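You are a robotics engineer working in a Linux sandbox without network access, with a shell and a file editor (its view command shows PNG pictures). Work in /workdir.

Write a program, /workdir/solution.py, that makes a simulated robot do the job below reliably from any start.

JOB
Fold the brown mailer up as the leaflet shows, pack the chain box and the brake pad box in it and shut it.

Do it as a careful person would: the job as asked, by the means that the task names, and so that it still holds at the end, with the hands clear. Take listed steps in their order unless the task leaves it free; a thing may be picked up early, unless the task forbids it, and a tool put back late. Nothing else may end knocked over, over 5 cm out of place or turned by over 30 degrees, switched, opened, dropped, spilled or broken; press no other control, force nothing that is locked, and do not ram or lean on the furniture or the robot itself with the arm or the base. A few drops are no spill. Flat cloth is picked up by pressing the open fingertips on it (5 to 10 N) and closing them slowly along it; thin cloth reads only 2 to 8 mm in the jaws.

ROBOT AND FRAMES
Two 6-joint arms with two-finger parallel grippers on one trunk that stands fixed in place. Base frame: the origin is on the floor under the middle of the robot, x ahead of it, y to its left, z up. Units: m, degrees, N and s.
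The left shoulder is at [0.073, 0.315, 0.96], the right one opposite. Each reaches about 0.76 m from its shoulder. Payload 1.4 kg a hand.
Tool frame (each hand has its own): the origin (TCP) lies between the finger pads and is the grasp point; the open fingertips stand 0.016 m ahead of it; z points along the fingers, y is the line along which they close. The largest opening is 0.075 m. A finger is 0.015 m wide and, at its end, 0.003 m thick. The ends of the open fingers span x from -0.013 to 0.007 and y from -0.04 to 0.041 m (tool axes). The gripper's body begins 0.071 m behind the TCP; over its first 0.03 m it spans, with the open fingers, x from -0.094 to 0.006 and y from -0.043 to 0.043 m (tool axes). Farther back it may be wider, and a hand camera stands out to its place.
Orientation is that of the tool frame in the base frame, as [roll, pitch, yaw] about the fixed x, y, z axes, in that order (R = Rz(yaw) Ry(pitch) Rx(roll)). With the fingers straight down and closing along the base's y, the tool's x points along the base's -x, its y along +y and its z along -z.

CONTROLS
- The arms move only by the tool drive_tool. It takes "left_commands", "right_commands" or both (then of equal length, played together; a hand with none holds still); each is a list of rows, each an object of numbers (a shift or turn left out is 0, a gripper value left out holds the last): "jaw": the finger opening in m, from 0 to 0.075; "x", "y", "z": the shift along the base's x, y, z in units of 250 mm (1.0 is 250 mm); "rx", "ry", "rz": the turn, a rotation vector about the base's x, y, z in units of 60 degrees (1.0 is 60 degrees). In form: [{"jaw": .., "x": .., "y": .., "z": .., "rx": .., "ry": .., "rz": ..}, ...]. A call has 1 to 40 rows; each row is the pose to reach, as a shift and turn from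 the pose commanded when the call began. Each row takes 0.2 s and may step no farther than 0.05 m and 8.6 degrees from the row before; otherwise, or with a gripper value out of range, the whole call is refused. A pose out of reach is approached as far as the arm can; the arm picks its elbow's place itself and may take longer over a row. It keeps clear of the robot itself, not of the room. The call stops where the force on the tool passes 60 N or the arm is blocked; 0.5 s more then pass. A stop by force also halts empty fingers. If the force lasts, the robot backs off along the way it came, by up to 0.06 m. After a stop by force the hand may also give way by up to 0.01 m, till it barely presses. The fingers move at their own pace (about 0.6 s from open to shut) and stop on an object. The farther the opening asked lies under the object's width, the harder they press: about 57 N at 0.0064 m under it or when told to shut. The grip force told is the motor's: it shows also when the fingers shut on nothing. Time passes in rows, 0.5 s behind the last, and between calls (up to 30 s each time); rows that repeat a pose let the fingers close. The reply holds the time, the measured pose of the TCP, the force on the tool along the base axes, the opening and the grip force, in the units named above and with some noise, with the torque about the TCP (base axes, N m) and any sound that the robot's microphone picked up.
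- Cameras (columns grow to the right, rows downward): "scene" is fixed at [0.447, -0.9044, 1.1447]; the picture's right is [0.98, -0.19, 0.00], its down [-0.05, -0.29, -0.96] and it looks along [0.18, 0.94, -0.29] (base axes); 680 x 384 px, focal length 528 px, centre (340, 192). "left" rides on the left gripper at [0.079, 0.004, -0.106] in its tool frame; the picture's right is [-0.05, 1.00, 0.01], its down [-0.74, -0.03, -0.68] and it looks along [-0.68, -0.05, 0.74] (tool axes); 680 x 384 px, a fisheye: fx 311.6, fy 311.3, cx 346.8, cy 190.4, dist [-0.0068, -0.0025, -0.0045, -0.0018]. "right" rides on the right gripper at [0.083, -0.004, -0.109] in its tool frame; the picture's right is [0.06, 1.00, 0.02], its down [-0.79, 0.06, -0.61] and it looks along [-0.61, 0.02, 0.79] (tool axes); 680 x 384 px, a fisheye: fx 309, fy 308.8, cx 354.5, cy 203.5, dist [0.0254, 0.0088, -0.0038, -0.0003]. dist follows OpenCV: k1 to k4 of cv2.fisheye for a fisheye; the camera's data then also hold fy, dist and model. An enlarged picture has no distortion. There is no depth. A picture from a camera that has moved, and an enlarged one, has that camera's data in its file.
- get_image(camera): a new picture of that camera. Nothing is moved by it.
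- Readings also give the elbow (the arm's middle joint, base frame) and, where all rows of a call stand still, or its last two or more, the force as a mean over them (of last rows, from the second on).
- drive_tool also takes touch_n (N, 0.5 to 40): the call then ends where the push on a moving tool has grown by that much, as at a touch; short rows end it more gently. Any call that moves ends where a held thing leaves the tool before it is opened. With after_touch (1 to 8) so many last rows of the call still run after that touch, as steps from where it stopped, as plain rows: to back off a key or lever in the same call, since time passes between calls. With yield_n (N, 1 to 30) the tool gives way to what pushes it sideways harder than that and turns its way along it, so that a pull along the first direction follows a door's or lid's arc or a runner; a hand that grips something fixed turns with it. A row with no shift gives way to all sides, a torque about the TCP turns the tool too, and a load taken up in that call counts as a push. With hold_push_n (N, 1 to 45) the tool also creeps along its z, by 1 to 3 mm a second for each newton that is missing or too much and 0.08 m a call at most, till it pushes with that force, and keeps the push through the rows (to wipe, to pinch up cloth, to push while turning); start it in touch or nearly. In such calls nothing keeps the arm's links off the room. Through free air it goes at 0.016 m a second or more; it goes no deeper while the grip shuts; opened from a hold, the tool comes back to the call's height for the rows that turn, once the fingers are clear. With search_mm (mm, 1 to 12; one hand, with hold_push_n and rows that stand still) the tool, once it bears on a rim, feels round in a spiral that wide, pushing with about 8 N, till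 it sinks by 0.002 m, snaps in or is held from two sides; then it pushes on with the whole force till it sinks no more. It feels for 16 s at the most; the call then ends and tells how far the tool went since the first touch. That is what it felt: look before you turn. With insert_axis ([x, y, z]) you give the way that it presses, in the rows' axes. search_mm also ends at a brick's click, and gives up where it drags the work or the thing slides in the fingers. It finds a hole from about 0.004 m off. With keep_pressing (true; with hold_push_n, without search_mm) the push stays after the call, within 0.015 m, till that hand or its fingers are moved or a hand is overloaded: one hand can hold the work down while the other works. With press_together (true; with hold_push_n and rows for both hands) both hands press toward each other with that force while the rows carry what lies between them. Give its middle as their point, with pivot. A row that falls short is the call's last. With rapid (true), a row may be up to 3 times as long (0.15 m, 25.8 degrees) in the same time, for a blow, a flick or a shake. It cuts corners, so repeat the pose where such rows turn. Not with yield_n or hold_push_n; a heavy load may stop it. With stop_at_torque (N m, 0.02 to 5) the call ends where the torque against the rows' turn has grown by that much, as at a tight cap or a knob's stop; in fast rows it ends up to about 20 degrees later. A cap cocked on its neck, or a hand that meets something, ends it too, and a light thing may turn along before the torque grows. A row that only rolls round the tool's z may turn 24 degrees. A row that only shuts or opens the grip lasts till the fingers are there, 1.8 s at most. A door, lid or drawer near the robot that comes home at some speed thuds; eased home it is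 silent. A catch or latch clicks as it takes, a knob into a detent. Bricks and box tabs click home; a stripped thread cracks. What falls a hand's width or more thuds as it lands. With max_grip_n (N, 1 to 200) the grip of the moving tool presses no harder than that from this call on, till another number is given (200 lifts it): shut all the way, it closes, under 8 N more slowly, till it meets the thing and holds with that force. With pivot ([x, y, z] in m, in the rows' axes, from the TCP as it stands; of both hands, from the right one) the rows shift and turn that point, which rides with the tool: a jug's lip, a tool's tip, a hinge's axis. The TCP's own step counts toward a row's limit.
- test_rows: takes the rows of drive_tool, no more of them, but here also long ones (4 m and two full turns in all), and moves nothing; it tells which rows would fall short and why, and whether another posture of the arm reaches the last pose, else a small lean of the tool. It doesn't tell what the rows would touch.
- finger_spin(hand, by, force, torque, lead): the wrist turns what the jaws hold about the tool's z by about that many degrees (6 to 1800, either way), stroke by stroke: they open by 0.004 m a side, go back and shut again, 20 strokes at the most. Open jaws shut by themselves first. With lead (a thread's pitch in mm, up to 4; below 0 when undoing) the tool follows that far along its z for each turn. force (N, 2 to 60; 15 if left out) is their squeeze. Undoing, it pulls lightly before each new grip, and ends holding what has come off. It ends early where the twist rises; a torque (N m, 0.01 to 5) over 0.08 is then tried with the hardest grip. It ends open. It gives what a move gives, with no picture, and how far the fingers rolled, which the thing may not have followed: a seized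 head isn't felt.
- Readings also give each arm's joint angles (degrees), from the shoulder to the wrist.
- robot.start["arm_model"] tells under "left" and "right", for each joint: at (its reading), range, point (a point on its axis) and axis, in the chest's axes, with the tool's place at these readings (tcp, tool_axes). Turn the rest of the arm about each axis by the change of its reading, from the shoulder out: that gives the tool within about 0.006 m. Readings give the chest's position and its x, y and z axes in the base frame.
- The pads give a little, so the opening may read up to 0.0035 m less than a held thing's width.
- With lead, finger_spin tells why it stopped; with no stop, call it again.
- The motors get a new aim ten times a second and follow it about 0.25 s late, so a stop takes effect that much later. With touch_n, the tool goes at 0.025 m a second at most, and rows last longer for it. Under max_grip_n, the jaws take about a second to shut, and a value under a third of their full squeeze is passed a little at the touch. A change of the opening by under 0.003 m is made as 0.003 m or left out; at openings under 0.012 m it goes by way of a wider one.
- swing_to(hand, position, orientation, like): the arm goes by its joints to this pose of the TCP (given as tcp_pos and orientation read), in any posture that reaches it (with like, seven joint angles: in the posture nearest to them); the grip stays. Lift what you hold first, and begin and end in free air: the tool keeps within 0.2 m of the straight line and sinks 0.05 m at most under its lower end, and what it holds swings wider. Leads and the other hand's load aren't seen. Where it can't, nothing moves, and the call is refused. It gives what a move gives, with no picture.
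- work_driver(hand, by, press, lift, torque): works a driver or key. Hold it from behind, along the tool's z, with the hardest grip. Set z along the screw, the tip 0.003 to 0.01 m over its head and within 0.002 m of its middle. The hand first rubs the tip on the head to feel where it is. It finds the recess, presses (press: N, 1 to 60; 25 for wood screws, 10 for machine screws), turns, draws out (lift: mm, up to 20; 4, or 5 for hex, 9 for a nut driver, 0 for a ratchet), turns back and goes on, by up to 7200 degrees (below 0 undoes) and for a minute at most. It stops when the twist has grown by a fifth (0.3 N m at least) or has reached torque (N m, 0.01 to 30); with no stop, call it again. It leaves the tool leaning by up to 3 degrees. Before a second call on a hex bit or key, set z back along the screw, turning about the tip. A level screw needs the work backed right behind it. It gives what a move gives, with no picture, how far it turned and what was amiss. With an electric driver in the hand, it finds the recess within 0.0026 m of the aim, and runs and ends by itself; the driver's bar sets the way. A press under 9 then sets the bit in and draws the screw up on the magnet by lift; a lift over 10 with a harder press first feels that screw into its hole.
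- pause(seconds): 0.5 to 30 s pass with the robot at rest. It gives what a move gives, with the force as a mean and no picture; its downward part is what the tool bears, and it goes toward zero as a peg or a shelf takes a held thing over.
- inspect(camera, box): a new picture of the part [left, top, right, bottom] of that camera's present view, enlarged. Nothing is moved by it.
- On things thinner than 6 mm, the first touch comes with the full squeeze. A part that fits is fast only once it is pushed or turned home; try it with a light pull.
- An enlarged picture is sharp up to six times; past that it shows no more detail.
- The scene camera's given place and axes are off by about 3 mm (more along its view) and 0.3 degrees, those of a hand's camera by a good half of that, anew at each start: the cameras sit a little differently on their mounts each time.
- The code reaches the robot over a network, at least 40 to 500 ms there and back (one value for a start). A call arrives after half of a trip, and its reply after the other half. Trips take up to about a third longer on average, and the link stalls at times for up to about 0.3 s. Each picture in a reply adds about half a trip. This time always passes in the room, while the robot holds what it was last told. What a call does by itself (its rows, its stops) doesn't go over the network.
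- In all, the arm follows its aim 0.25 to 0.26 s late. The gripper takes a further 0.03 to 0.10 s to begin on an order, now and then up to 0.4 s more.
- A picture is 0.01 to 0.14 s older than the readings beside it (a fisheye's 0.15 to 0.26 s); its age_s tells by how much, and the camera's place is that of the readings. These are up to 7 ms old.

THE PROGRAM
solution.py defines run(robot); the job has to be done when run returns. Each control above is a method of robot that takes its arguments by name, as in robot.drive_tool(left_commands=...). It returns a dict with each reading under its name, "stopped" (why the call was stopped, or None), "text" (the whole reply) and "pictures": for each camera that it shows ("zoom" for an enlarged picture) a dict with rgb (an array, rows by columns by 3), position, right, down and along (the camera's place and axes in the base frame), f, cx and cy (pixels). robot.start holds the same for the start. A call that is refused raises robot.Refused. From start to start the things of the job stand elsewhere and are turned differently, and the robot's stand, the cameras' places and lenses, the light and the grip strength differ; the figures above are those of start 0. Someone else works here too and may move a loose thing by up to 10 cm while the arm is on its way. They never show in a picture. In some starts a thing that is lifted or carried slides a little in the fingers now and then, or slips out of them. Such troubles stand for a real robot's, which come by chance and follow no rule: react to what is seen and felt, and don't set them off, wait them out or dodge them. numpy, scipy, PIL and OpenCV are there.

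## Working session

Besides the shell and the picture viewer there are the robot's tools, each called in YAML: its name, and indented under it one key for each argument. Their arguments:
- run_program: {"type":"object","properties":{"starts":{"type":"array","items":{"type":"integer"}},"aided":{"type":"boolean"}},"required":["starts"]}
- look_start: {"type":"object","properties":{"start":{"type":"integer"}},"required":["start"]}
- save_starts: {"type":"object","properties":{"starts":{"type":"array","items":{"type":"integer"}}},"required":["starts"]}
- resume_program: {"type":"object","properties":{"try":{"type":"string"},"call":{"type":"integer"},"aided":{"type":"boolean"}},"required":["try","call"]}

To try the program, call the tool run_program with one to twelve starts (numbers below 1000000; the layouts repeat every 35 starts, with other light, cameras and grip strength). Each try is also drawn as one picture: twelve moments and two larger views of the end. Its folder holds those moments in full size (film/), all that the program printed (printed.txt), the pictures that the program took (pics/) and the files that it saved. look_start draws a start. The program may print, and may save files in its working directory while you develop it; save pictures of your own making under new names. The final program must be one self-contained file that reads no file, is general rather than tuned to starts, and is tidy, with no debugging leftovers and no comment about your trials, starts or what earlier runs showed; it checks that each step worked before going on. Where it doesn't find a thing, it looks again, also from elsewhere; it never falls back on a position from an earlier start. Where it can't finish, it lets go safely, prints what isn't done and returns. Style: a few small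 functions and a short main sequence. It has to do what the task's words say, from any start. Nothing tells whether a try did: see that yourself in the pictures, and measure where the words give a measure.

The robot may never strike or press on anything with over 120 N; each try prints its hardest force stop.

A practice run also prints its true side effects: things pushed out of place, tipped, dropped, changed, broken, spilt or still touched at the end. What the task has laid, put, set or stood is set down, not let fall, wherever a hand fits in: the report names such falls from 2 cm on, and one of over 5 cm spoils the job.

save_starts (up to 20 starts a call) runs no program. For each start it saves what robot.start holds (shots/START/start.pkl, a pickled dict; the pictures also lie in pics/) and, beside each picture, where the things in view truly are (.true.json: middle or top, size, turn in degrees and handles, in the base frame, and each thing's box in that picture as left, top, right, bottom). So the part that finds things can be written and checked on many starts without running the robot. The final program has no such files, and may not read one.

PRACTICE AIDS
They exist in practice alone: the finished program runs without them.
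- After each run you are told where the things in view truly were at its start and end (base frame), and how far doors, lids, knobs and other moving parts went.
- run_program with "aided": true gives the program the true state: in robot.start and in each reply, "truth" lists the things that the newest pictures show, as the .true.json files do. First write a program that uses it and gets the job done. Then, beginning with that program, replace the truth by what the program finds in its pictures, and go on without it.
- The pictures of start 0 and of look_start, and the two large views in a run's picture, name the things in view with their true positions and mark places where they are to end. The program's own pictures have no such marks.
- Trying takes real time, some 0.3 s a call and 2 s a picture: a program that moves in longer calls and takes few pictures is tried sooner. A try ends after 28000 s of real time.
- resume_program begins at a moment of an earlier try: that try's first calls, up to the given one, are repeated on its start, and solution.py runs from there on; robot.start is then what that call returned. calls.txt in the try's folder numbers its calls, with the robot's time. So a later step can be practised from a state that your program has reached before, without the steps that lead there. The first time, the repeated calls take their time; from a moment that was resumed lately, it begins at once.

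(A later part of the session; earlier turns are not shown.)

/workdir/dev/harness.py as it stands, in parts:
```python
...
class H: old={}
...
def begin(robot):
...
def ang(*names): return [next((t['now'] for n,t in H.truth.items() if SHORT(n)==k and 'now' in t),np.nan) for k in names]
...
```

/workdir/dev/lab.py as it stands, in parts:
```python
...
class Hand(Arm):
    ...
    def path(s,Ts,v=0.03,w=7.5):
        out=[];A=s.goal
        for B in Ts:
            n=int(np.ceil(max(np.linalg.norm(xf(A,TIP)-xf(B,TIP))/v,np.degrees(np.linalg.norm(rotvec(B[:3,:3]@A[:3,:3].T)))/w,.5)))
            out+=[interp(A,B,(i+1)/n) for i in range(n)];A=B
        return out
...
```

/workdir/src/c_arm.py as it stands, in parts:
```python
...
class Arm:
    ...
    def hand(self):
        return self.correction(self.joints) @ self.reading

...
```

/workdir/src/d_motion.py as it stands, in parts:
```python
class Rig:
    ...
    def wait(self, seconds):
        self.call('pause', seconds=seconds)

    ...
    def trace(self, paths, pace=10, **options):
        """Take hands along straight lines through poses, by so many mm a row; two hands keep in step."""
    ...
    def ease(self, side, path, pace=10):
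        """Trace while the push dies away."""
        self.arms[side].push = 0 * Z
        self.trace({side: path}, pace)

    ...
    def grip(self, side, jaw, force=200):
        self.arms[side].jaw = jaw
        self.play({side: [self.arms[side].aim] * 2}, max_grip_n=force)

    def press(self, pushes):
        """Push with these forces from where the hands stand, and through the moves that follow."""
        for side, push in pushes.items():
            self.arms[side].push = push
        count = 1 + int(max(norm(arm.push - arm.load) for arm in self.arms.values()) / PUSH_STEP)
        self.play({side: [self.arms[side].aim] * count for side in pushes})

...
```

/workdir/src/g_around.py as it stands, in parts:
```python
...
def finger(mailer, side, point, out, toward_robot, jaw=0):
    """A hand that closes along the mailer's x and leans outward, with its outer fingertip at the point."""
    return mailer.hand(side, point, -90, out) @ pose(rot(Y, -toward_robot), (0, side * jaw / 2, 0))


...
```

```bash
cd /workdir; dev/lg - 2 | cut -c1-1500
```

```text
== 073_start0 S2@89 >>#113 right hand OOR: row 2 (row 2: the arm would meet the robot's body; short by 0.004 m and 0.0 degrees) >>#114 S3@152 #169 rw=16/16 S4@169 #192 bw=33/34 [-1,4,0] S5@192 #203 f=32/33 [-8,3,0] #227 fw=84/84 S6@227 #254 bw=79/136 rw=18/-4 not done @254 [409.3 2.4 -85.2] M[0.6 0.8 0.7] lbe=-1 lfe=-2 lw=2 rbe=-1 rfe=-2 rw=-4 tf=-1 #274 bw=84/142 rw=15/-4 S7@274 #282 bw=84/83 rw=10/-4 #299 bw=77/77 rbe=89/85 S8@299 #316 fw=79/80 rfe=89/86 S9@316 #341 lbe=85/83 S10@341 #358 lfe=89/86 S11@358 #382 fw=84/85 bw=85/84 liw=37/33 #430 lbe=83/90 low=49/52 lwt=40/31 liw=58/73 not done @430 [411.1 7.6 -84.4] M[-0.4 -1. -0.1] bw=82 fw=84 liw=73 lwt=31 lw=1 l=1 rbe=84 rfe=86 rw=-4 #439 lbe=82/83 liw=60/73 #499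 lbe=81/89 liw=62/73 not done @499 [409. 16.8 -83.7] M[0.9 -1.1 0.2] bw=82 fw=85 liw=73 lwt=31 lw=1 l=1 rbe=84 rfe=86 rw=-4 #508 lbe=81/83 liw=62/73 #568 lbe=81/89 liw=61/73 not done @568 [406.7 21.3 -83.5] M[1.5 -0.9 0.] bw=82 fw=85 liw=73 lwt=32 lw=1 l=1 rbe=84 rfe=86 rwt=1 rw=-4
== 073_start10 S2@95 >>#107 stopped in row 2 (right hand): the force on the tool passed its limit at 76 N (the readings are from af trouble @107 a move fell short (stopped in row 2 (right hand): the force on the tool passed its limit at 76 N (the readings are from after the stop); the commanded S3@336 #353 rw=15/17 [1,3,0] S4@353 #361 [0,4,0] #376 bw=33/32 S5@376 #387 f=30/32 [-6,4,0] #411 fw=86/86 bw=23/23 S6@411 #438 bw=81/80 rw=19/-3 not done @438 [413.2 24.5 -83.7] M[2.8 0.5 -0.4] bw=80 fw=86 lbe=-1 lw=2 l=1 rfe=-10 row=-2 rwt=1 rw=-3 tf=-1 #458 rw=20/-3 S7@458 #466 rw=26/-3 #483 bw=77/75 rbe=86/83 rw=23/-3 S8@483 #500 fw=82/81 rfe=92/86 rw=23/-3 S9@500 #508 rw=21/-3 #525 lbe=85/83 rw=21/-3 S10@525 #542 lfe=89/86 rw=20/-3 S11@542 #566 fw=88/86 bw=85/84 liw=23/1 rw=21/-3 #614 lbe=85/89 low=61/90 lwt=42/79 liw=80/102 rw=19/-3 not done @614 [414.8 24.7 -83.5] M[1.9 -1. -0.6] bw=83 fw=85 lwt=79 lw=1 l=1 rbe=83 rfe=85 rwt=1 rw=-3 tf=-1 #623 low=61/90 lwt=42/79 liw=82/100 rw=17/-3 >>#665 heard: click, click #671 rw=17/-3 S12@671 #680 rw=19/-3 #699 rw=18/-1 riw=19/1 #741 rfe=88/90 rbe=89/90 rw=22/-1 row=55/88 rwt=48/57 riw=59/56 [1,-4,0] not done @741 [414.2 19.7 -83.7] M[-4.1 -0.7 -0.4] bw=88 fw=88 lbe=90 lfe=90 liw=99 low=90 lwt=82 lw=1 l=1 riw=56 rwt=57 rw=-1 #791 rw=22/-1 rwt=44/73 riw=73/100 not done @791 [411.9 22.7 -84.2] M[-0.1 -0.8 -0.9] bw=89 fw=88 lbe=90 lfe=90 liw=96 low=90 lwt=84 lw=1 l=1 riw=100 rwt=73 rw=-1 #841 rw=21/-1 rwt=55/71 riw=85/103 not done @841 [413.1 2
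== 073_start13 S2@89 S3@112 #129 rw=16/16 S4@129 #152 bw=33/34 S5@152 #163 f=32/33 [-8,3,0] #187 fw=83/85 S6@187 #214 bw=80/79 rw=18/-8 not done @214 [402.8 -4.5 -86.2] M[2.8 0.4 -0.3] bw=79 fw=85 lbe=-1 lw=-1 l=1 rbe=-1 rfe=-5 rw=-8 tf=-1 #234 bw=85/84 rw=14/-8 S7@234 #242 rw=10/-8 #259 bw=77/76 rbe=88/84 rw=7/-8 S8@259 #276 fw=80/80 rfe=91/86 rw=-0/-8 S9@276 #301 lbe=85/83 S10@301 #318 lfe=90/85 S11@318 #342 fw=86/85 bw=86/84 liw=19/8 >>#372 heard: click, click S12@378 #406 rw=-9/-4 riw=19/7 >>#442 heard: click, click S13@448 S14@478 #495 [3,1,-1] S15@505 #512 [4,2,0] trouble @512 a place is out of reach for the left hand trouble @529 a place is out of reach for the left hand trouble @546 a place is out of reach for the left hand
== 073_start31 S2@98 >>#138 right hand OOR: row 4 (row 4: the arm would meet the robot's body; short by 0.004 m and 0.0 degrees) S3@163 #180 rw=17/17 S4@180 #203 bw=33/34 S5@203 #214 f=31/33 bw=31/34 [-6,2,0] #238 fw=84/85 S6@238 #265 bw=79/135 rw=20/-2 not done @265 [404.3 4.9 -87.8] M[2.7 -0.6 0.8] lbe=-1 lw=2 l=1 rbe=-1 rfe=-1 rw=-2 tf=-1 #285 bw=85/143 rw=18/-2 S7@285 #293 bw=84/83 rw=20/-2 #310 bw=77/76 rbe=82/83 rw=17/-2 [0,4,0] S8@310 #327 fw=82/80 rfe=91/88 rw=18/-2 S9@327 #335 rw=18/-2 #352 lbe=87/84 rw=18/-2 S10@352 #369 lfe=87/84 rw=16/-2 S11@369 #393 fw=85/85 bw=85/84 liw=38/32 rw=17/-2 #441 fw=87/84 lfe=87/90 lbe=86/90 low=52/52 lwt=28/33 liw=74/71 rw=22/-2 not done @441 [408.9 -2.6 -86.9] M[0.2 -1.1 -0.] bw=83 fw=84 liw=71 lwt=33 lw=1 l=1 rbe=82 rfe=87 rw=-2 #450 lbe=83/84 rw=23/-2 #510 lfe=84/84 lbe=84/89 rw=24/-2 not done @510 [409.1 -3.7 -86.4] M[-0. -1.2 0.5] bw=83 fw=84 liw=72 lwt=33 lw=1 l=1 rbe=82 rfe=87 rw=-2 #519 lbe=86/84 rw=23/-2 #579 lbe=87/89 rw=24/-2 not done @579 [410.6 -6.1 -86.3] M[0.6 -0.8 0.3] bw=83 fw=84 liw=72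 lwt=33 lw=1 l=1 rbe=82 rfe=87 rw=-2
```

```bash
cd /workdir && cat > dev/st <<'E'
#!/bin/bash
# st first last run : only the true changes
/workdir/dev/tr $1 $2 $3 | sed -E 's/^#([0-9]+) .*>> (.{0,22}).*/#\1 |\2/; s/^#([0-9]+).*\| ?(.*)/\1:\2/' | grep -vE ':$' | tr '\n' ' '; echo
E
chmod +x dev/st; dev/tr 373 379 073_start0 | cut -c1-130; dev/tr 333 339 073_start13| cut -c1-130; dev/tr 557 563 073_start10| cut -c1-130;  echo s0; dev/st 383 418 073_start0; echo s13; dev/st 343 512 073_start13; echo s10; dev/st 567 614 073_start10; dev/st 700 741 073_start10
```

```text
#373 L[-208 -1 3] e[-4 -1 0] w40 | 
#374 L[-199 0 5] e[5 0 2] p[9 0 -3] w41 R[46 16 -8] e[0 -12 -11] p[-4 0 -28] w0 | 
#375 L[-193 0 33] e[4 0 -1] p[9 0 -3] w40 | liw=13 lwt=13
#376 L[-172 -1 65] e[-7 -1 0] p[5 0 0] w40 | liw=60 lwt=0
#377 L[-230 1 37] e[-1 1 0] w40 | liw=33 lwt=4
#378 R[50 16 -9] e[4 -12 -12] p[0 0 -28] w0 | 
#379 L[-188 -14 130] e[-3 1 0] w40 | 
#333 L[-207 0 4] e[-3 0 1] w40 | 
#334 L[-198 -1 5] e[6 -1 2] p[9 0 -3] w41 R[49 19 -8] e[4 -11 -11] p[-5 0 -28] w0 | 
#335 L[-193 -1 34] e[5 -1 -1] p[9 0 -3] w41 | liw=13 lwt=13
#336 L[-161 -1 67] e[4 -1 3] p[5 0 0] w40 | liw=22 lwt=24 low=14
#337 L[-230 0 37] e[0 0 -1] w40 | liw=8 lwt=8 low=1
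#338 R[53 21 -8] e[8 -9 -11] p[0 0 -28] w0 | 
#339 L[-186 -14 132] e[-1 1 2] w40 | 
#557 L[-204 0 4] e[-1 0 1] w41 | 
#558 L[-199 1 4] e[5 1 2] p[9 0 -3] w41 R[48 18 -9] e[3 -11 -12] p[-4 0 -28] w0 | 
#559 L[-192 0 35] e[5 1 1] p[9 0 -3] w41 | liw=14 lwt=14
#560 L[-158 -1 69] e[7 -1 5] p[5 0 0] w41 | liw=9 lwt=17 low=26
#561 L[-229 1 38] e[0 2 1] w41 | liw=1 lwt=6 low=8
#562 R[52 19 -9] e[7 -10 -12] p[0 0 -28] w0 | 
#563 L[-185 -14 132] e[0 1 2] w41 | 
s0
385:liw=41 lwt=8 low=3 387:liw=38 low=13 388:low=25 389:low=40 390:liw=40 low=51 391:lwt=10 liw=45 low=60 392:liw=48 low=69 bw=82 lbe=85 393:lwt=11 liw=51 low=79 lbe=87 394:lwt=10 liw=45 low=90 lfe=90 lbe=90 396:lwt=16 liw=56 lfe=92 lbe=92 397:lwt=20 liw=70 lfe=100 lbe=96 398:lwt=25 liw=86 lfe=103 lbe=99 399:lwt=21 liw=115 lfe=97 lbe=95 400:liw=127 lfe=92 lbe=91 401:liw=131 lfe=90 lwt=22 402:liw=126 lwt=43 403:M[413 -1 -84] liw=121 lwt=58 409:lwt=51 410:M[413 -3 -84] row=6 tilt=7 411:lwt=58 412:row=-0 liw=119 lwt=60 tilt=0 413:lwt=56 414:liw=118 lwt=53 lbe=90 415:row=3 liw=121 tilt=3 416:row=11 tilt=11 417:lwt=58 418:M[412 -1 -83] row=-0 lwt=60 tilt=0 
s13
345:liw=16 lwt=17 low=11 346:low=13 347:low=18 348:liw=12 lwt=14 low=27 349:lwt=12 low=41 350:liw=10 low=53 351:low=65 352:low=77 lfe=87 lbe=87 353:low=88 lfe=89 lbe=89 354:lwt=21 liw=14 low=92 lfe=106 lbe=103 355:lwt=19 bw=83 356:lwt=40 liw=16 lfe=109 lbe=106 357:lwt=69 358:lwt=82 liw=19 lfe=107 lbe=103 359:lwt=86 liw=45 low=89 lfe=89 lbe=92 360:lwt=88 liw=56 361:liw=65 362:lwt=85 liw=79 lbe=90 363:lwt=83 liw=82 364:M[409 -9 -87] lwt=77 liw=92 365:lwt=74 liw=96 366:liw=98 367:M[410 -11 -88] liw=105 lwt=69 368:liw=111 369:liw=98 lwt=74 370:row=7 tilt=7 371:liw=110 lwt=70 372:liw=99 row=-0 lwt=81 tilt=0 372:heard: click, click 373:fw=87 375:M[401 63 -88] riw=16 rwt=12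 row=-13 bw=88 tilt=21 376:M[406 81 -89] riw=1 rwt=0 row=-2 lw=-4 l=-1 tilt=0 379:M[404 76 -89] 380:riw=4 rwt=3 383:M[403 80 -89] 390:rw=-2 l=2 392:rw=-4 396:row=-0 398:lwt=79 liw=101 399:riw=18 rwt=16 400:riw=21 rwt=22 row=16 401:riw=7 rwt=7 row=2 409:riw=16 rwt=16 row=12 410:row=14 411:riw=14 rwt=15 row=18 412:M[405 81 -89] riw=12 rwt=13 row=27 413:riw=10 rwt=11 row=40 414:row=51 415:row=65 rbe=87 416:row=78 rfe=88 417:row=89 rbe=89 418:rwt=21 riw=15 row=90 rfe=90 419:rwt=18 420:rwt=45 421:rwt=68 422:rwt=85 423:rwt=100 riw=22 424:riw=42 425:riw=54 426:riw=62 428:rwt=88 riw=49 row=88 429:M[403 81 -89] rwt=84 riw=82 432:riw=80 434:rwt=77 riw=64 435:rwt=72 lwt=81 riw=101 row=89 438:riw=93 rwt=76 440:rwt=69 riw=74 row=87 441:rwt=74 riw=106 row=90 liw=99 442:M[402 79 -90] riw=99 rwt=82 442:heard: click, click 443:fw=89 449:M[404 80 -89] 472:M[401 80 -89] bw=89 473:M[396 80 -88] l=-3 
s10
569:liw=6 lwt=13 low=20 571:low=25 572:low=30 573:liw=3 lwt=10 low=43 574:low=55 575:low=68 lbe=85 576:low=80 lfe=88 lbe=87 577:low=90 lfe=90 lbe=90 578:lwt=26 liw=9 lfe=106 lbe=97 579:lwt=23 bw=82 580:lwt=43 lfe=108 lbe=99 581:lwt=73 582:lwt=83 liw=15 lfe=104 lbe=97 583:lwt=85 liw=43 lfe=94 lbe=95 584:lwt=88 liw=59 lfe=89 lbe=92 585:liw=69 low=89 lbe=90 586:lwt=83 liw=82 low=90 lbe=92 588:liw=84 589:lwt=82 591:liw=86 592:lwt=79 liw=87 593:lwt=82 lbe=89 594:lwt=72 liw=72 low=87 595:lwt=70 liw=105 low=90 598:liw=100 599:row=2 tilt=2 600:row=9 liw=103 tilt=9 601:liw=110 602:row=-0 liw=107 lwt=73 tilt=0 603:liw=105 608:liw=102 lwt=79 
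702:riw=6 rwt=6 row=22 704:row=27 705:row=31 706:riw=4 row=41 707:rwt=4 row=53 rbe=85 708:row=66 rbe=87 709:row=79 rfe=88 710:row=90 rfe=90 rbe=90 711:rwt=22 riw=9 712:fw=88 713:rwt=44 714:rwt=70 715:rwt=93 716:rwt=100 riw=28 717:riw=49 718:riw=56 719:riw=61 721:rwt=92 riw=48 row=88 722:riw=72 727:rwt=84 riw=58 728:rwt=82 lwt=81 riw=86 733:rwt=78 riw=69 734:rwt=75 riw=96 738:rwt=57 riw=56 
```

```bash
cd /workdir && dev/tr 369 376 073_start13 | cut -c1-140; echo; dev/tr 592 610 073_start10| sed 's/ R\[.*w60//'| cut -c1-140; echo; dev/tr 719 739 073_start10| cut -c1-140
```

```text
#369 L[-89 -6 31] e[10 6 3] w30 | liw=98 lwt=74
#370 L[-84 -7 53] e[10 5 1] w30 | row=7 tilt=7
#371 L[-96 -8 50] e[-1 4 -2] p[-10 0 0] w31 | liw=110 lwt=70
#372 L[-101 -8 20] e[-2 4 3] p[-10 0 0] w31 | liw=99 row=-0 lwt=81 tilt=0
#372 >> heard: click, click
#373 L[-93 -7 18] e[6 5 1] w30 R[125 -14 -5] e[3 -9 -7] p[0 0 -28] w60 | fw=87
#374 L[-91 -11 17] e[2 1 0] w30 | 
#375 L[-146 -14 125] e[39 1 -5] w31 R[113 -13 0] e[-9 -8 -3] p[0 0 -28] w60 | M[401 63 -88] riw=16 rwt=12 row=-13 bw=88 tilt=21
#376 L[-139 14 213] e[1 0 2] w75 R[119 -11 -3] e[-3 -6 -6] p[0 0 -28] w60 | M[406 81 -89] riw=1 rwt=0 row=-2 lw=-4 l=-1 tilt=0

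#592 | lwt=79 liw=87
#593 L[-91 -10 30] e[8 2 2] w30 | lwt=82 lbe=89
#594 L[-88 -11 52] e[7 1 0] w30 | lwt=72 liw=72 low=87
#595 L[-103 -14 49] e[-8 -2 -3] p[-10 0 0] w31 | lwt=70 liw=105 low=90
#596 L[-102 -10 20] e[-3 2 3] p[-10 0 0] w31 | 
#597 L[-94 -8 19] e[5 4 2] w30 | 
#598 L[-89 -10 18] e[4 2 1] w30 | liw=100
#599 L[-93 -11 27] e[6 1 -1] w30 | row=2 tilt=2
#600 L[-89 -12 50] e[6 0 -2] w30 | row=9 liw=103 tilt=9
#601 L[-99 -14 49] e[-4 -2 -3] p[-10 0 0] w31 | liw=110
#602 L[-105 -15 19] e[-6 -3 2] p[-10 0 0] w31 | row=-0 liw=107 lwt=73 tilt=0
#603 L[-97 -11 18] e[2 1 1] w30 | liw=105
#604 L[-93 -12 18] e[0 1 1] w30 | 
#605 L[-98 -12 29] e[1 1 1] w30 | 
#606 L[-95 -11 51] e[0 1 -1] w30 | 
#607 L[-104 -14 51] e[-9 -2 -1] p[-10 0 0] w31 | 
#608 L[-104 -12 20] e[-5 0 3] p[-10 0 0] w31 | liw=102 lwt=79
#609 L[-98 -11 18] e[1 1 1] w30 | 
#610 L[-92 -11 19] e[1 1 2] w30 | 

#719 R[83 -15 31] e[-1 -5 -1] w21 | riw=61
#720 R[88 -13 29] e[-11 -1 1] w30 | 
#721 R[86 -11 51] e[-8 1 -1] w30 | rwt=92 riw=48 row=88
#722 L[-95 -28 42] e[-5 -7 -6] p[-5 0 -15] w9 R[100 -13 51] e[5 -1 -1] p[10 0 0] w31 | riw=72
#723 R[95 -5 24] e[-3 7 7] p[10 0 0] w31 | 
#724 L[-90 -26 44] e[0 -6 -3] p[0 0 -15] w9 R[87 -3 21] e[-12 9 3] w30 | 
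#725 R[85 -5 20] e[-8 7 3] w30 | 
#726 R[88 -8 27] e[-11 4 -1] w30 | 
#727 R[87 -10 51] e[-8 2 -1] w30 | rwt=84 riw=58
#728 L[-94 -29 42] e[-4 -8 -6] p[-5 0 -15] w9 R[101 -12 50] e[6 0 -2] p[10 0 0] w31 | rwt=82 lwt=81 riw=86
#729 R[97 -5 24] e[-2 7 7] p[10 0 0] w31 | 
#730 L[-90 -27 45] e[0 -6 -3] p[0 0 -15] w9 R[90 -5 20] e[-9 8 3] w30 | 
#731 R[87 -8 19] e[-6 4 2] w30 | 
#732 R[91 -9 27] e[-8 3 -1] w30 | 
#733 R[88 -10 50] e[-7 2 -2] w30 | rwt=78 riw=69
#734 L[-95 -29 42] e[-5 -8 -6] p[-5 0 -15] w9 R[102 -12 51] e[7 0 -2] p[10 0 0] w31 | rwt=75 riw=96
#735 R[100 -6 23] e[1 6 6] p[10 0 0] w31 | 
#736 L[-90 -26 44] e[0 -6 -4] p[0 0 -15] w9 R[92 -6 17] e[-7 6 0] w30 | 
#737 R[89 -9 17] e[-3 3 0] w30 | 
#738 R[185 -15 128] e[0 0 -2] w30 | rwt=57 riw=56
#739 R[170 -8 189] e[-1 0 0] w75 | 
```

```bash
cd /workdir && cp solution.py dev/stub.py && cat > solution.py <<'E'
import sys;sys.path.insert(0,'/workdir/dev')
from harness import *
def run(robot):
    rig,m=begin(robot);s=RIGHT if m.angles[INNER[LEFT]]==90 else LEFT;k='r' if s>0 else 'l';a=rig.arms[s]
    def t(msg): rig.wait(1.5);print(msg,*[round(H.old[k+n]) if np.isnan(v) else v for n in('wt','iw') for v in ang(k+n)],f'w{a.opening:.1f} z{a.hand[2,3]:.0f} c{rig.clicks}',end='; ')
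    rig.ease(s,[finger(m,s,(96,-10,24),0,25,25)],4);t('low')
    rig.grip(s,0);t('grip');t('');t('')
    for f in(15,25,35): rig.press({s:-f*Z});t(f)
    t('');t('')
    for g in(25,15): rig.grip(s,0,g);t(f'g{g}')
    rig.press({s:0*Z});rig.grip(s,40);t('open')
E
```

```text
(no output)
```

resume_program:
  try: "073_start10"
  call: 718
  aided: true

```text
start 10: the program ran to its end; ended at 1354 s after 21 calls; force stops 1, the hardest at 76 N; side effects: wm box left side is still touched; wm box left inner is still touched; picture: runs/074_start10/film.png
truly, at the start (base frame, m): brown mailer middle [0.331, 0.026, 0.742], turned -104.0 degrees; chain box middle [0.27, 0.413, 0.75], turned -180.0 degrees; brown mailer inside top [0.335, 0.025, 0.743], turned -104.0 degrees; brake pad box middle [0.413, -0.234, 0.749], turned 34.0 degrees; brown mailer left inner wall middle [0.379, 0.214, 0.742], turned to 0.0 degrees (shut 90.0, open 0.0); brown mailer left wall top middle [0.371, 0.181, 0.742], turned to 0.0 degrees (shut 90.0, open 0.0); brown mailer left front ear middle [0.278, 0.157, 0.742], turned to -0.0 degrees (shut 90.0, open 0.0); brown mailer left outer wall middle [0.362, 0.147, 0.742], turned to -0.0 degrees (shut 90.0, open 0.0); brown mailer left back ear middle [0.441, 0.115, 0.742], turned to 0.0 degrees (shut 90.0, open 0.0); brown mailer right front ear middle [0.222, -0.063, 0.742], turned to -0.0 degrees (shut 90.0, open 0.0); brown mailer right outer wall middle [0.3, -0.095, 0.742], turned to -0.0 degrees (shut 90.0, open 0.0); brown mailer right wall top middle [0.292, -0.129, 0.742], turned to 0.0 degrees (shut 90.0, open 0.0); brown mailer right inner wall middle [0.283, -0.162, 0.742], turned to 0.0 degrees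 (shut 90.0, open 0.0); brown mailer front wall middle [0.249, 0.047, 0.742], turned to 0.0 degrees (shut 90.0, open 0.0); brown mailer right back ear middle [0.385, -0.105, 0.742], turned to 0.0 degrees (shut 90.0, open 0.0); brown mailer back wall middle [0.414, 0.005, 0.742], turned to -0.0 degrees (shut 90.0, open 0.0)
truly, at the end (base frame, m): brown mailer middle [0.421, 0.026, 0.742], turned -84.0 degrees; chain box middle [0.27, 0.413, 0.75], turned -180.0 degrees; brown mailer inside top [0.425, 0.027, 0.744], turned -84.0 degrees; brake pad box middle [0.344, -0.334, 0.749], turned 90.0 degrees; brown mailer right front ear middle [0.4, -0.066, 0.773], turned to 89.5 degrees (shut 90.0, open 0.0); brown mailer right inner wall middle [0.43, -0.059, 0.775], turned to 91.0 degrees (shut 90.0, open 0.0); brown mailer right outer wall middle [0.431, -0.066, 0.774], turned to 89.6 degrees (shut 90.0, open 0.0); brown mailer left wall top middle [0.411, 0.116, 0.805], turned to 81.0 degrees (shut 90.0, open 0.0); brown mailer left front ear middle [0.381, 0.113, 0.772], turned to 89.5 degrees (shut 90.0, open 0.0); brown mailer right wall top middle [0.431, -0.063, 0.806], turned to 88.4 degrees (shut 90.0, open 0.0); brown mailer left inner wall middle [0.411, 0.113, 0.775], turned to 99.3 degrees (shut 90.0, open 0.0); brown mailer left outer wall middle [0.411, 0.119, 0.774], turned to 89.7 degrees (shut 90.0, open 0.0); brown mailer right back ear middle [0.461, -0.06, 0.773], turned to 89.5 degrees (shut 90.0, open 0.0); brown mailer left back ear middle [0.442, 0.119, 0.772], turned to 89.5 degrees (shut 90.0, open 0.0); brown mailer front wall middle [0.367, 0.021, 0.773], turned to 89.2 degrees (shut 90.0, open 0.0); brown mailer left lid wing middle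 [0.464, 0.138, 0.857], turned to 1.1 degrees (shut 90.0, open 0.0)
truly, parts that move: brown mailer left inner wall turns from 90 (shut) to 0 (open) degrees: 0 at the start, 0 to 110.3 on the way, 99.3 at the end; brown mailer left wall top turns from 90 (shut) to 0 (open) degrees: 0 at the start, -0.1 to 88.6 on the way, 81 at the end; brown mailer left front ear turns from 90 (shut) to 0 (open) degrees: -0 at the start, -22.6 to 145 on the way, 89.5 at the end; brown mailer left outer wall turns from 90 (shut) to 0 (open) degrees: -0 at the start, -4.3 to 91.4 on the way, 89.7 at the end; brown mailer left back ear turns from 90 (shut) to 0 (open) degrees: 0 at the start, -12.3 to 139 on the way, 89.5 at the end; brown mailer right front ear turns from 90 (shut) to 0 (open) degrees: -0 at the start, -22.5 to 143.7 on the way, 89.5 at the end; brown mailer right outer wall turns from 90 (shut) to 0 (open) degrees: -0 at the start, -9.8 to 90.4 on the way, 89.6 at the end; brown mailer right wall top turns from 90 (shut) to 0 (open) degrees: 0 at the start, -0.3 to 99.8 on the way, 88.4 at the end
resume mismatch 0.0
low 99.1 59.2 w24.7 z26 c0; grip 85.9 78.1 w19.8 z26 c0;  84.4 80.3 w19.4 z25 c0;  82.9 82.4 w18.6 z26 c0; 15 77.0 91.5 w16.3 z22 c0; 25 73.7 97.0 w14.8 z16 c0; 35 71.7 100.6 w13.7 z14 c0;  71.0 102.0 w13.3 z14 c0;  70.9 109.2 w8.4 z14 c0; g25 87.7 92.7 w9.1 z12 c2; g15 89.4 91.0 w9.1 z6 c2; open 88.4 91.0 w40.3 z21 c2;
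```

```bash
cd /workdir; dev/tr 101 108 073_start10 | cut -c1-120; dev/st 108 336 073_start10 | sed -E 's/[0-9]+:(M\[[^]]*\])?/\1/g' | cut -c1-1200
```

```text
#102 L[-150 -66 60] e[0 -1 0] w0 R[149 66 60] e[0 1 0] w0 | 
#103 L[-150 -66 0] e[-1 0 0] w0 R[150 66 2] e[0 1 2] w0 | 
#105 L[-147 -64 0] e[-3 -5 0] p[0 0 -2] w0 R[148 63 2] e[4 4 2] p[0 0 -2] w0 | 
#106 L[-143 -58 0] e[-2 -3 0] p[0 0 -2] w0 R[149 66 0] e[7 -5 1] p[0 0 -2] w0 | 
#107 R[146 71 5] e[5 -11 5] p[0 0 -2] w0 | M[326 24 -105]
#107 >> stopped in row 2 (right hand): the force on the tool passed its limit at 76 N (the readings are from after the s
M[318 28 -104] rbe=4 lfe=19 low=3 rwt=3 row=-10 riw=2 fw=-16 bw=-2 M[320 25 -105] rbe=7 lfe=7 low=-4 rwt=8 row=-5 riw=7 fw=-19 tilt=14 M[322 28 -104] rbe=-0 M[314 25 -107] lfe=10 low=-2 rwt=3 riw=3 fw=-17 tilt=12 M[348 31 -94] row=-7 tilt=16 M[446 210 -68] low=5 row=-3 fw=-9 tilt=3 bw=1 l=2 rfe=-4 lwt=4 liw=3 rfe=-9 low=2 fw=-5 M[443 209 -67] lwt=6 bw=3 liw=5 row=-1 M[442 202 -67] M[442 195 -68] M[440 188 -67] rfe=-4 lwt=1 liw=1 fw=-7 M[440 178 -68] row=-3 bw=1 M[440 170 -70] low=-0 M[439 164 -71] M[439 159 -72] rfe=-2 M[439 152 -72] M[440 148 -72] M[442 144 -71] M[444 143 -71] M[444 141 -71] low=1 l=-0 M[445 139 -70] M[444 137 -70] row=-0 M[445 134 -70] M[445 132 -70] M[444 130 -70] row=-3 M[444 133 -70] rfe=-4 M[442 127 -71] rfe=-2 M[442 121 -72] M[441 116 -72] M[442 113 -72] M[444 110 -72] M[444 108 -72] M[444 105 -72] row=-0 row=-3 M[442 101 -72] M[441 96 -73] M[441 91 -74] M[441 85 -74] M[442 83 -74] M[444 80 -74] rfe=-4 fw=-5 M[443 78 -75] M[442 74 -75] M[441 70 -76] rfe=-2 M[441 65 -77] M[442 61 -77] M[443 57 -77] M[444 55 -77] low=-0 M[442 52 -77] M[441 50 -78] M[439 46 -79] M[437 41 -81] rfe=-4 fw=-3 tilt=1 M[436 39 -81] M[434 36 -82] rfe=-1 fw=-5 rfe=-3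 M[432 35 -82] M[43
```

```bash
cd /workdir; cp dev/stub.py solution.py; dev/tr 118 132 073_start10 | cut -c1-135; grep -h '^#107' runs/073_start10/trace.txt | tail -1; grep -E '^ *(106|107) ' runs/073_start10/calls.txt | cut -c1-200
```

```text
#118 L[-385 -132 200] e[0 0 0] w20 | 
#119 R[78 1 190] e[2 -3 -5] w75 | 
#120 R[75 4 195] e[0 0 0] w75 | 
#123 L[-258 -64 200] e[0 1 0] w20 R[541 -381 200] e[-1 0 0] w75 | bw=1 l=2
#125 L[-149 64 59] e[0 -1 0] w0 R[150 -65 60] e[1 1 0] w0 | 
#126 L[-147 67 3] e[2 1 3] w0 R[149 -62 5] e[0 3 5] w0 | rfe=-4 lwt=4 liw=3
#127 L[-148 65 0] e[1 -1 0] p[0 0 -2] w0 R[149 -64 2] e[0 1 2] p[0 0 -2] w0 | rfe=-9 low=2 fw=-5
#128 L[-148 58 0] e[-4 -1 0] p[0 0 -2] w0 R[147 -59 2] e[3 0 2] p[0 0 -2] w0 | M[443 209 -67] lwt=6 bw=3
#129 L[-143 57 -1] e[-9 0 -1] p[0 0 -2] w0 R[151 -64 2] e[0 2 2] p[0 0 -2] w0 | liw=5 row=-1
#130 L[-135 54 -1] e[-9 -1 -1] p[0 0 -2] w0 R[157 -72 3] e[0 1 3] p[0 0 -2] w0 | M[442 202 -67]
#131 L[-128 52 -1] e[-11 0 -1] p[0 0 -2] w0 R[163 -78 3] e[-1 2 3] p[0 0 -2] w0 | M[442 195 -68]
#132 L[-122 50 0] e[-14 0 0] p[0 0 -2] w0 R[171 -85 1] e[1 2 1] p[0 0 -2] w0 | M[440 188 -67] rfe=-4 lwt=1 liw=1 fw=-7
#107 x >> stopped in row 2 (right hand): the force on the tool passed its limit at 76 N (the readings are from after the stop); the commanded pose is now the measured one
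106 137.8 s drive_tool
107 138.8 s drive_tool
```

```bash
cd /workdir && for r in 0:89:152 31:98:163 13:89:112; do IFS=: read a b c <<<$r; echo "== $a"; python - <<E
import re
L=[l for l in open('runs/073_start$a/trace.txt') if $b<=int(l.split()[0][1:])<=$c]
o=[]
for l in L:
    if 'rise' in l and 'reach' not in l and 'press' not in l: o.append('||')
    if 'slide_blank/trace' in l:
        e=[round(sum(int(x)**2 for x in k.split())**.5) for k in re.findall(r' e\[([^]]*)\]',l)];m=re.search(r'M(\[[^]]*\])',l)
        o.append('/'.join(map(str,e))+(m[1] if m and len(o)%3==0 else ''))
print(*o)
E
done
```

```text
== 0
4/3[467 160 -67] 6/2 5/2 6/2[461 143 -70] 5/3 5/3 5/3[456 123 -72] 4/2 5/3 5/4[452 102 -74] 6/3 5/3 5/2[448 81 -75] 6/3 7/6 9/14[449 66 -75] 11/15 10/17 10/15[450 44 -74] 9/16 9/9 || 4/3 7/7 13 8/18 9/22 7/17[437 16 -79] 6/17 5/14 4/9[420 8 -87] ||
== 31
4/3 2/4 2/10 2/6[395 -5 -173] 2/8 2/8 2/4[399 -5 -163] 2/4 3/4 3/5[403 -5 -154] 3/3 4/4 4/3[409 -3 -145] 4/4 5/3 4/2[413 -1 -136] 5/2 4/3 4/2[417 2 -127] || 3/6 5/6[417 3 -125] 4/7 5/7 5/6[413 3 -118] 3/6 3/5 2/5[415 3 -109] 3/5 4/7 5/6[415 3 -101] 4/6 4/5 ||
== 13
4/3[424 15 -95] 5/2 5/2 6/2[416 7 -92] 7/2 ||
```

```bash
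cd /workdir && grep -E '^#(10[89]|11[0-7]) ' runs/073_start10/trace.txt | cut -c1-150
```

```text
#108 attempt/logged/shot | 
#109 attempt/let_go/press R[147 70 3] e[2 -1 -3] w0 | 
#110 attempt/let_go/grip | 
#111 attempt/let_go/trace L[-147 -62 31] e[-4 -7 2] w20 R[147 71 4] e[1 0 -2] w0 | M[318 28 -104] rbe=4 lfe=19 low=3 rwt=3 row=-10 riw=2 fw=-16 bw=-2
#112 let_go/rise/trace L[-143 -57 87] e[0 -1 -3] w20 | M[320 25 -105] rbe=7 lfe=7 low=-4 rwt=8 row=-5 riw=7 fw=-19 tilt=14
#113 attempt/let_go/press | 
#114 attempt/let_go/grip L[-144 -58 88] e[-1 -3 -2] w20 R[144 74 10] e[-1 4 5] w20 | M[322 28 -104] rbe=-0
#115 attempt/let_go/trace R[162 52 21] e[2 -2 -4] w20 | M[314 25 -107] lfe=10 low=-2 rwt=3 riw=3 fw=-17 tilt=12
#116 let_go/rise/trace R[163 50 84] e[2 -3 -6] w20 | M[348 31 -94] row=-7 tilt=16
#117 square_blank/park/glide L[-383 -132 198] e[2 0 -2] w20 | M[446 210 -68] low=5 row=-3 fw=-9 tilt=3
```

```bash
cd /workdir && dev/tr 196 212 073_start13 | cut -c1-150; dev/st 215 232 073_start13; dev/tr 199 211 072_start13 | cut -c1-150
```

```text
#196 L[-185 -15 129] e[0 0 -1] w0 R[197 -9 -4] e[3 -8 -7] p[0 0 -28] w70 | 
#197 L[-176 155 38] e[-1 1 1] w0 | 
#198 L[-61 152 37] e[-1 -2 0] w0 | rwt=2 row=5 tilt=8
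#199 L[-60 144 56] e[0 0 -1] w0 | riw=2 lw=2 bw=37
#200 L[-60 126 79] e[0 0 0] w0 | M[417 -7 -90] riw=4 rwt=4 tilt=13
#201 L[-59 106 93] e[1 4 -2] p[1 0 0] w0 | lbe=6 bw=48
#202 L[-60 80 105] e[0 5 0] p[1 0 1] w0 | lbe=11 row=2 bw=73
#203 L[-57 64 107] e[-7 18 0] p[1 -1 1] w0 | M[415 -6 -90] lbe=14 bw=83 l=-4
#204 L[-52 45 109] e[-12 27 9] p[2 -5 1] w0 R[199 -11 -4] e[5 -10 -7] p[0 0 -28] w70 | M[407 -9 -87] rwt=6 lw=6 bw=86 l=-12
#205 L[-24 -33 77] e[6 -37 5] p[4 -9 0] w0 R[201 -11 -4] e[7 -10 -7] p[0 0 -28] w70 | M[403 -7 -87] riw=0 rwt=-0 l=3 lw=-1 row=0 bw=134 lbe=-0 tilt=0
#206 L[-23 -13 55] e[7 -15 6] p[4 -3 -2] w0 | bw=136 rbe=-2
#207 L[-26 -5 49] e[4 -3 5] p[3 -1 -3] w0 | lbe=-2
#208 L[-28 -3 46] e[2 -1 2] p[2 0 -4] w0 | 
#209 L[-29 -2 45] e[1 0 1] p[2 0 -4] w0 | 
#210 L[-175 127 79] e[0 1 0] w0 | rw=-8 l=1
#211 L[-186 -12 131] e[-1 3 1] w0 | 
#212 L[-148 10 208] e[0 1 1] w75 | bw=79
222:bw=91 223:lw=2 bw=103 224:bw=115 225:lw=-1 bw=127 226:l=3 bw=137 227:l=5 bw=139 lbe=-5 rbe=-5 228:l=7 bw=141 lbe=-8 rbe=-8 229:bw=143 lbe=-14 rbe=-14 230:rbe=-1 lbe=-1 l=1 232:bw=84 
#199 R[60 144 55] e[0 0 -2] w0 | liw=2 lwt=2 bw=35
#200 R[60 126 78] e[0 0 -1] w0 | M[425 -2 -91] bw=39 tilt=12
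#201 R[61 106 94] e[1 4 -2] w0 | liw=4 rbe=4 lwt=4 bw=50
#202 R[60 79 105] e[0 4 0] p[0 -1 1] w0 | rbe=11 bw=74 lbe=-4
#203 R[54 54 110] e[4 8 3] p[0 -1 1] w0 | rbe=-1 low=6 bw=95 l=-1 lbe=-8
#204 R[37 11 102] e[-3 -7 1] p[-1 -3 1] w0 | M[425 -5 -91] liw=0 lwt=-0 l=3 rw=17 low=0 bw=116 lbe=-1 tilt=0
#205 R[25 -3 78] e[-5 -7 6] p[0 -3 0] w0 | bw=129
#206 R[26 -2 56] e[-4 -4 7] p[1 -1 -1] w0 | l=5 bw=137 rbe=-3
#207 R[26 -3 51] e[-4 -1 7] p[1 -1 -2] w0 | l=7 bw=140 rbe=-6 lbe=-6
#208 R[27 -3 48] e[-3 -1 4] p[2 -1 -4] w0 | l=9 bw=141 rbe=-9 lbe=-9
#209 R[28 -4 47] e[-2 -2 3] p[2 -1 -4] w0 | bw=143 rbe=-14 lbe=-14
#210 R[175 127 79] e[0 1 0] w0 | lbe=-1 rbe=-1 l=1
#211 R[184 -12 132] e[-1 3 2] w0 | 
```

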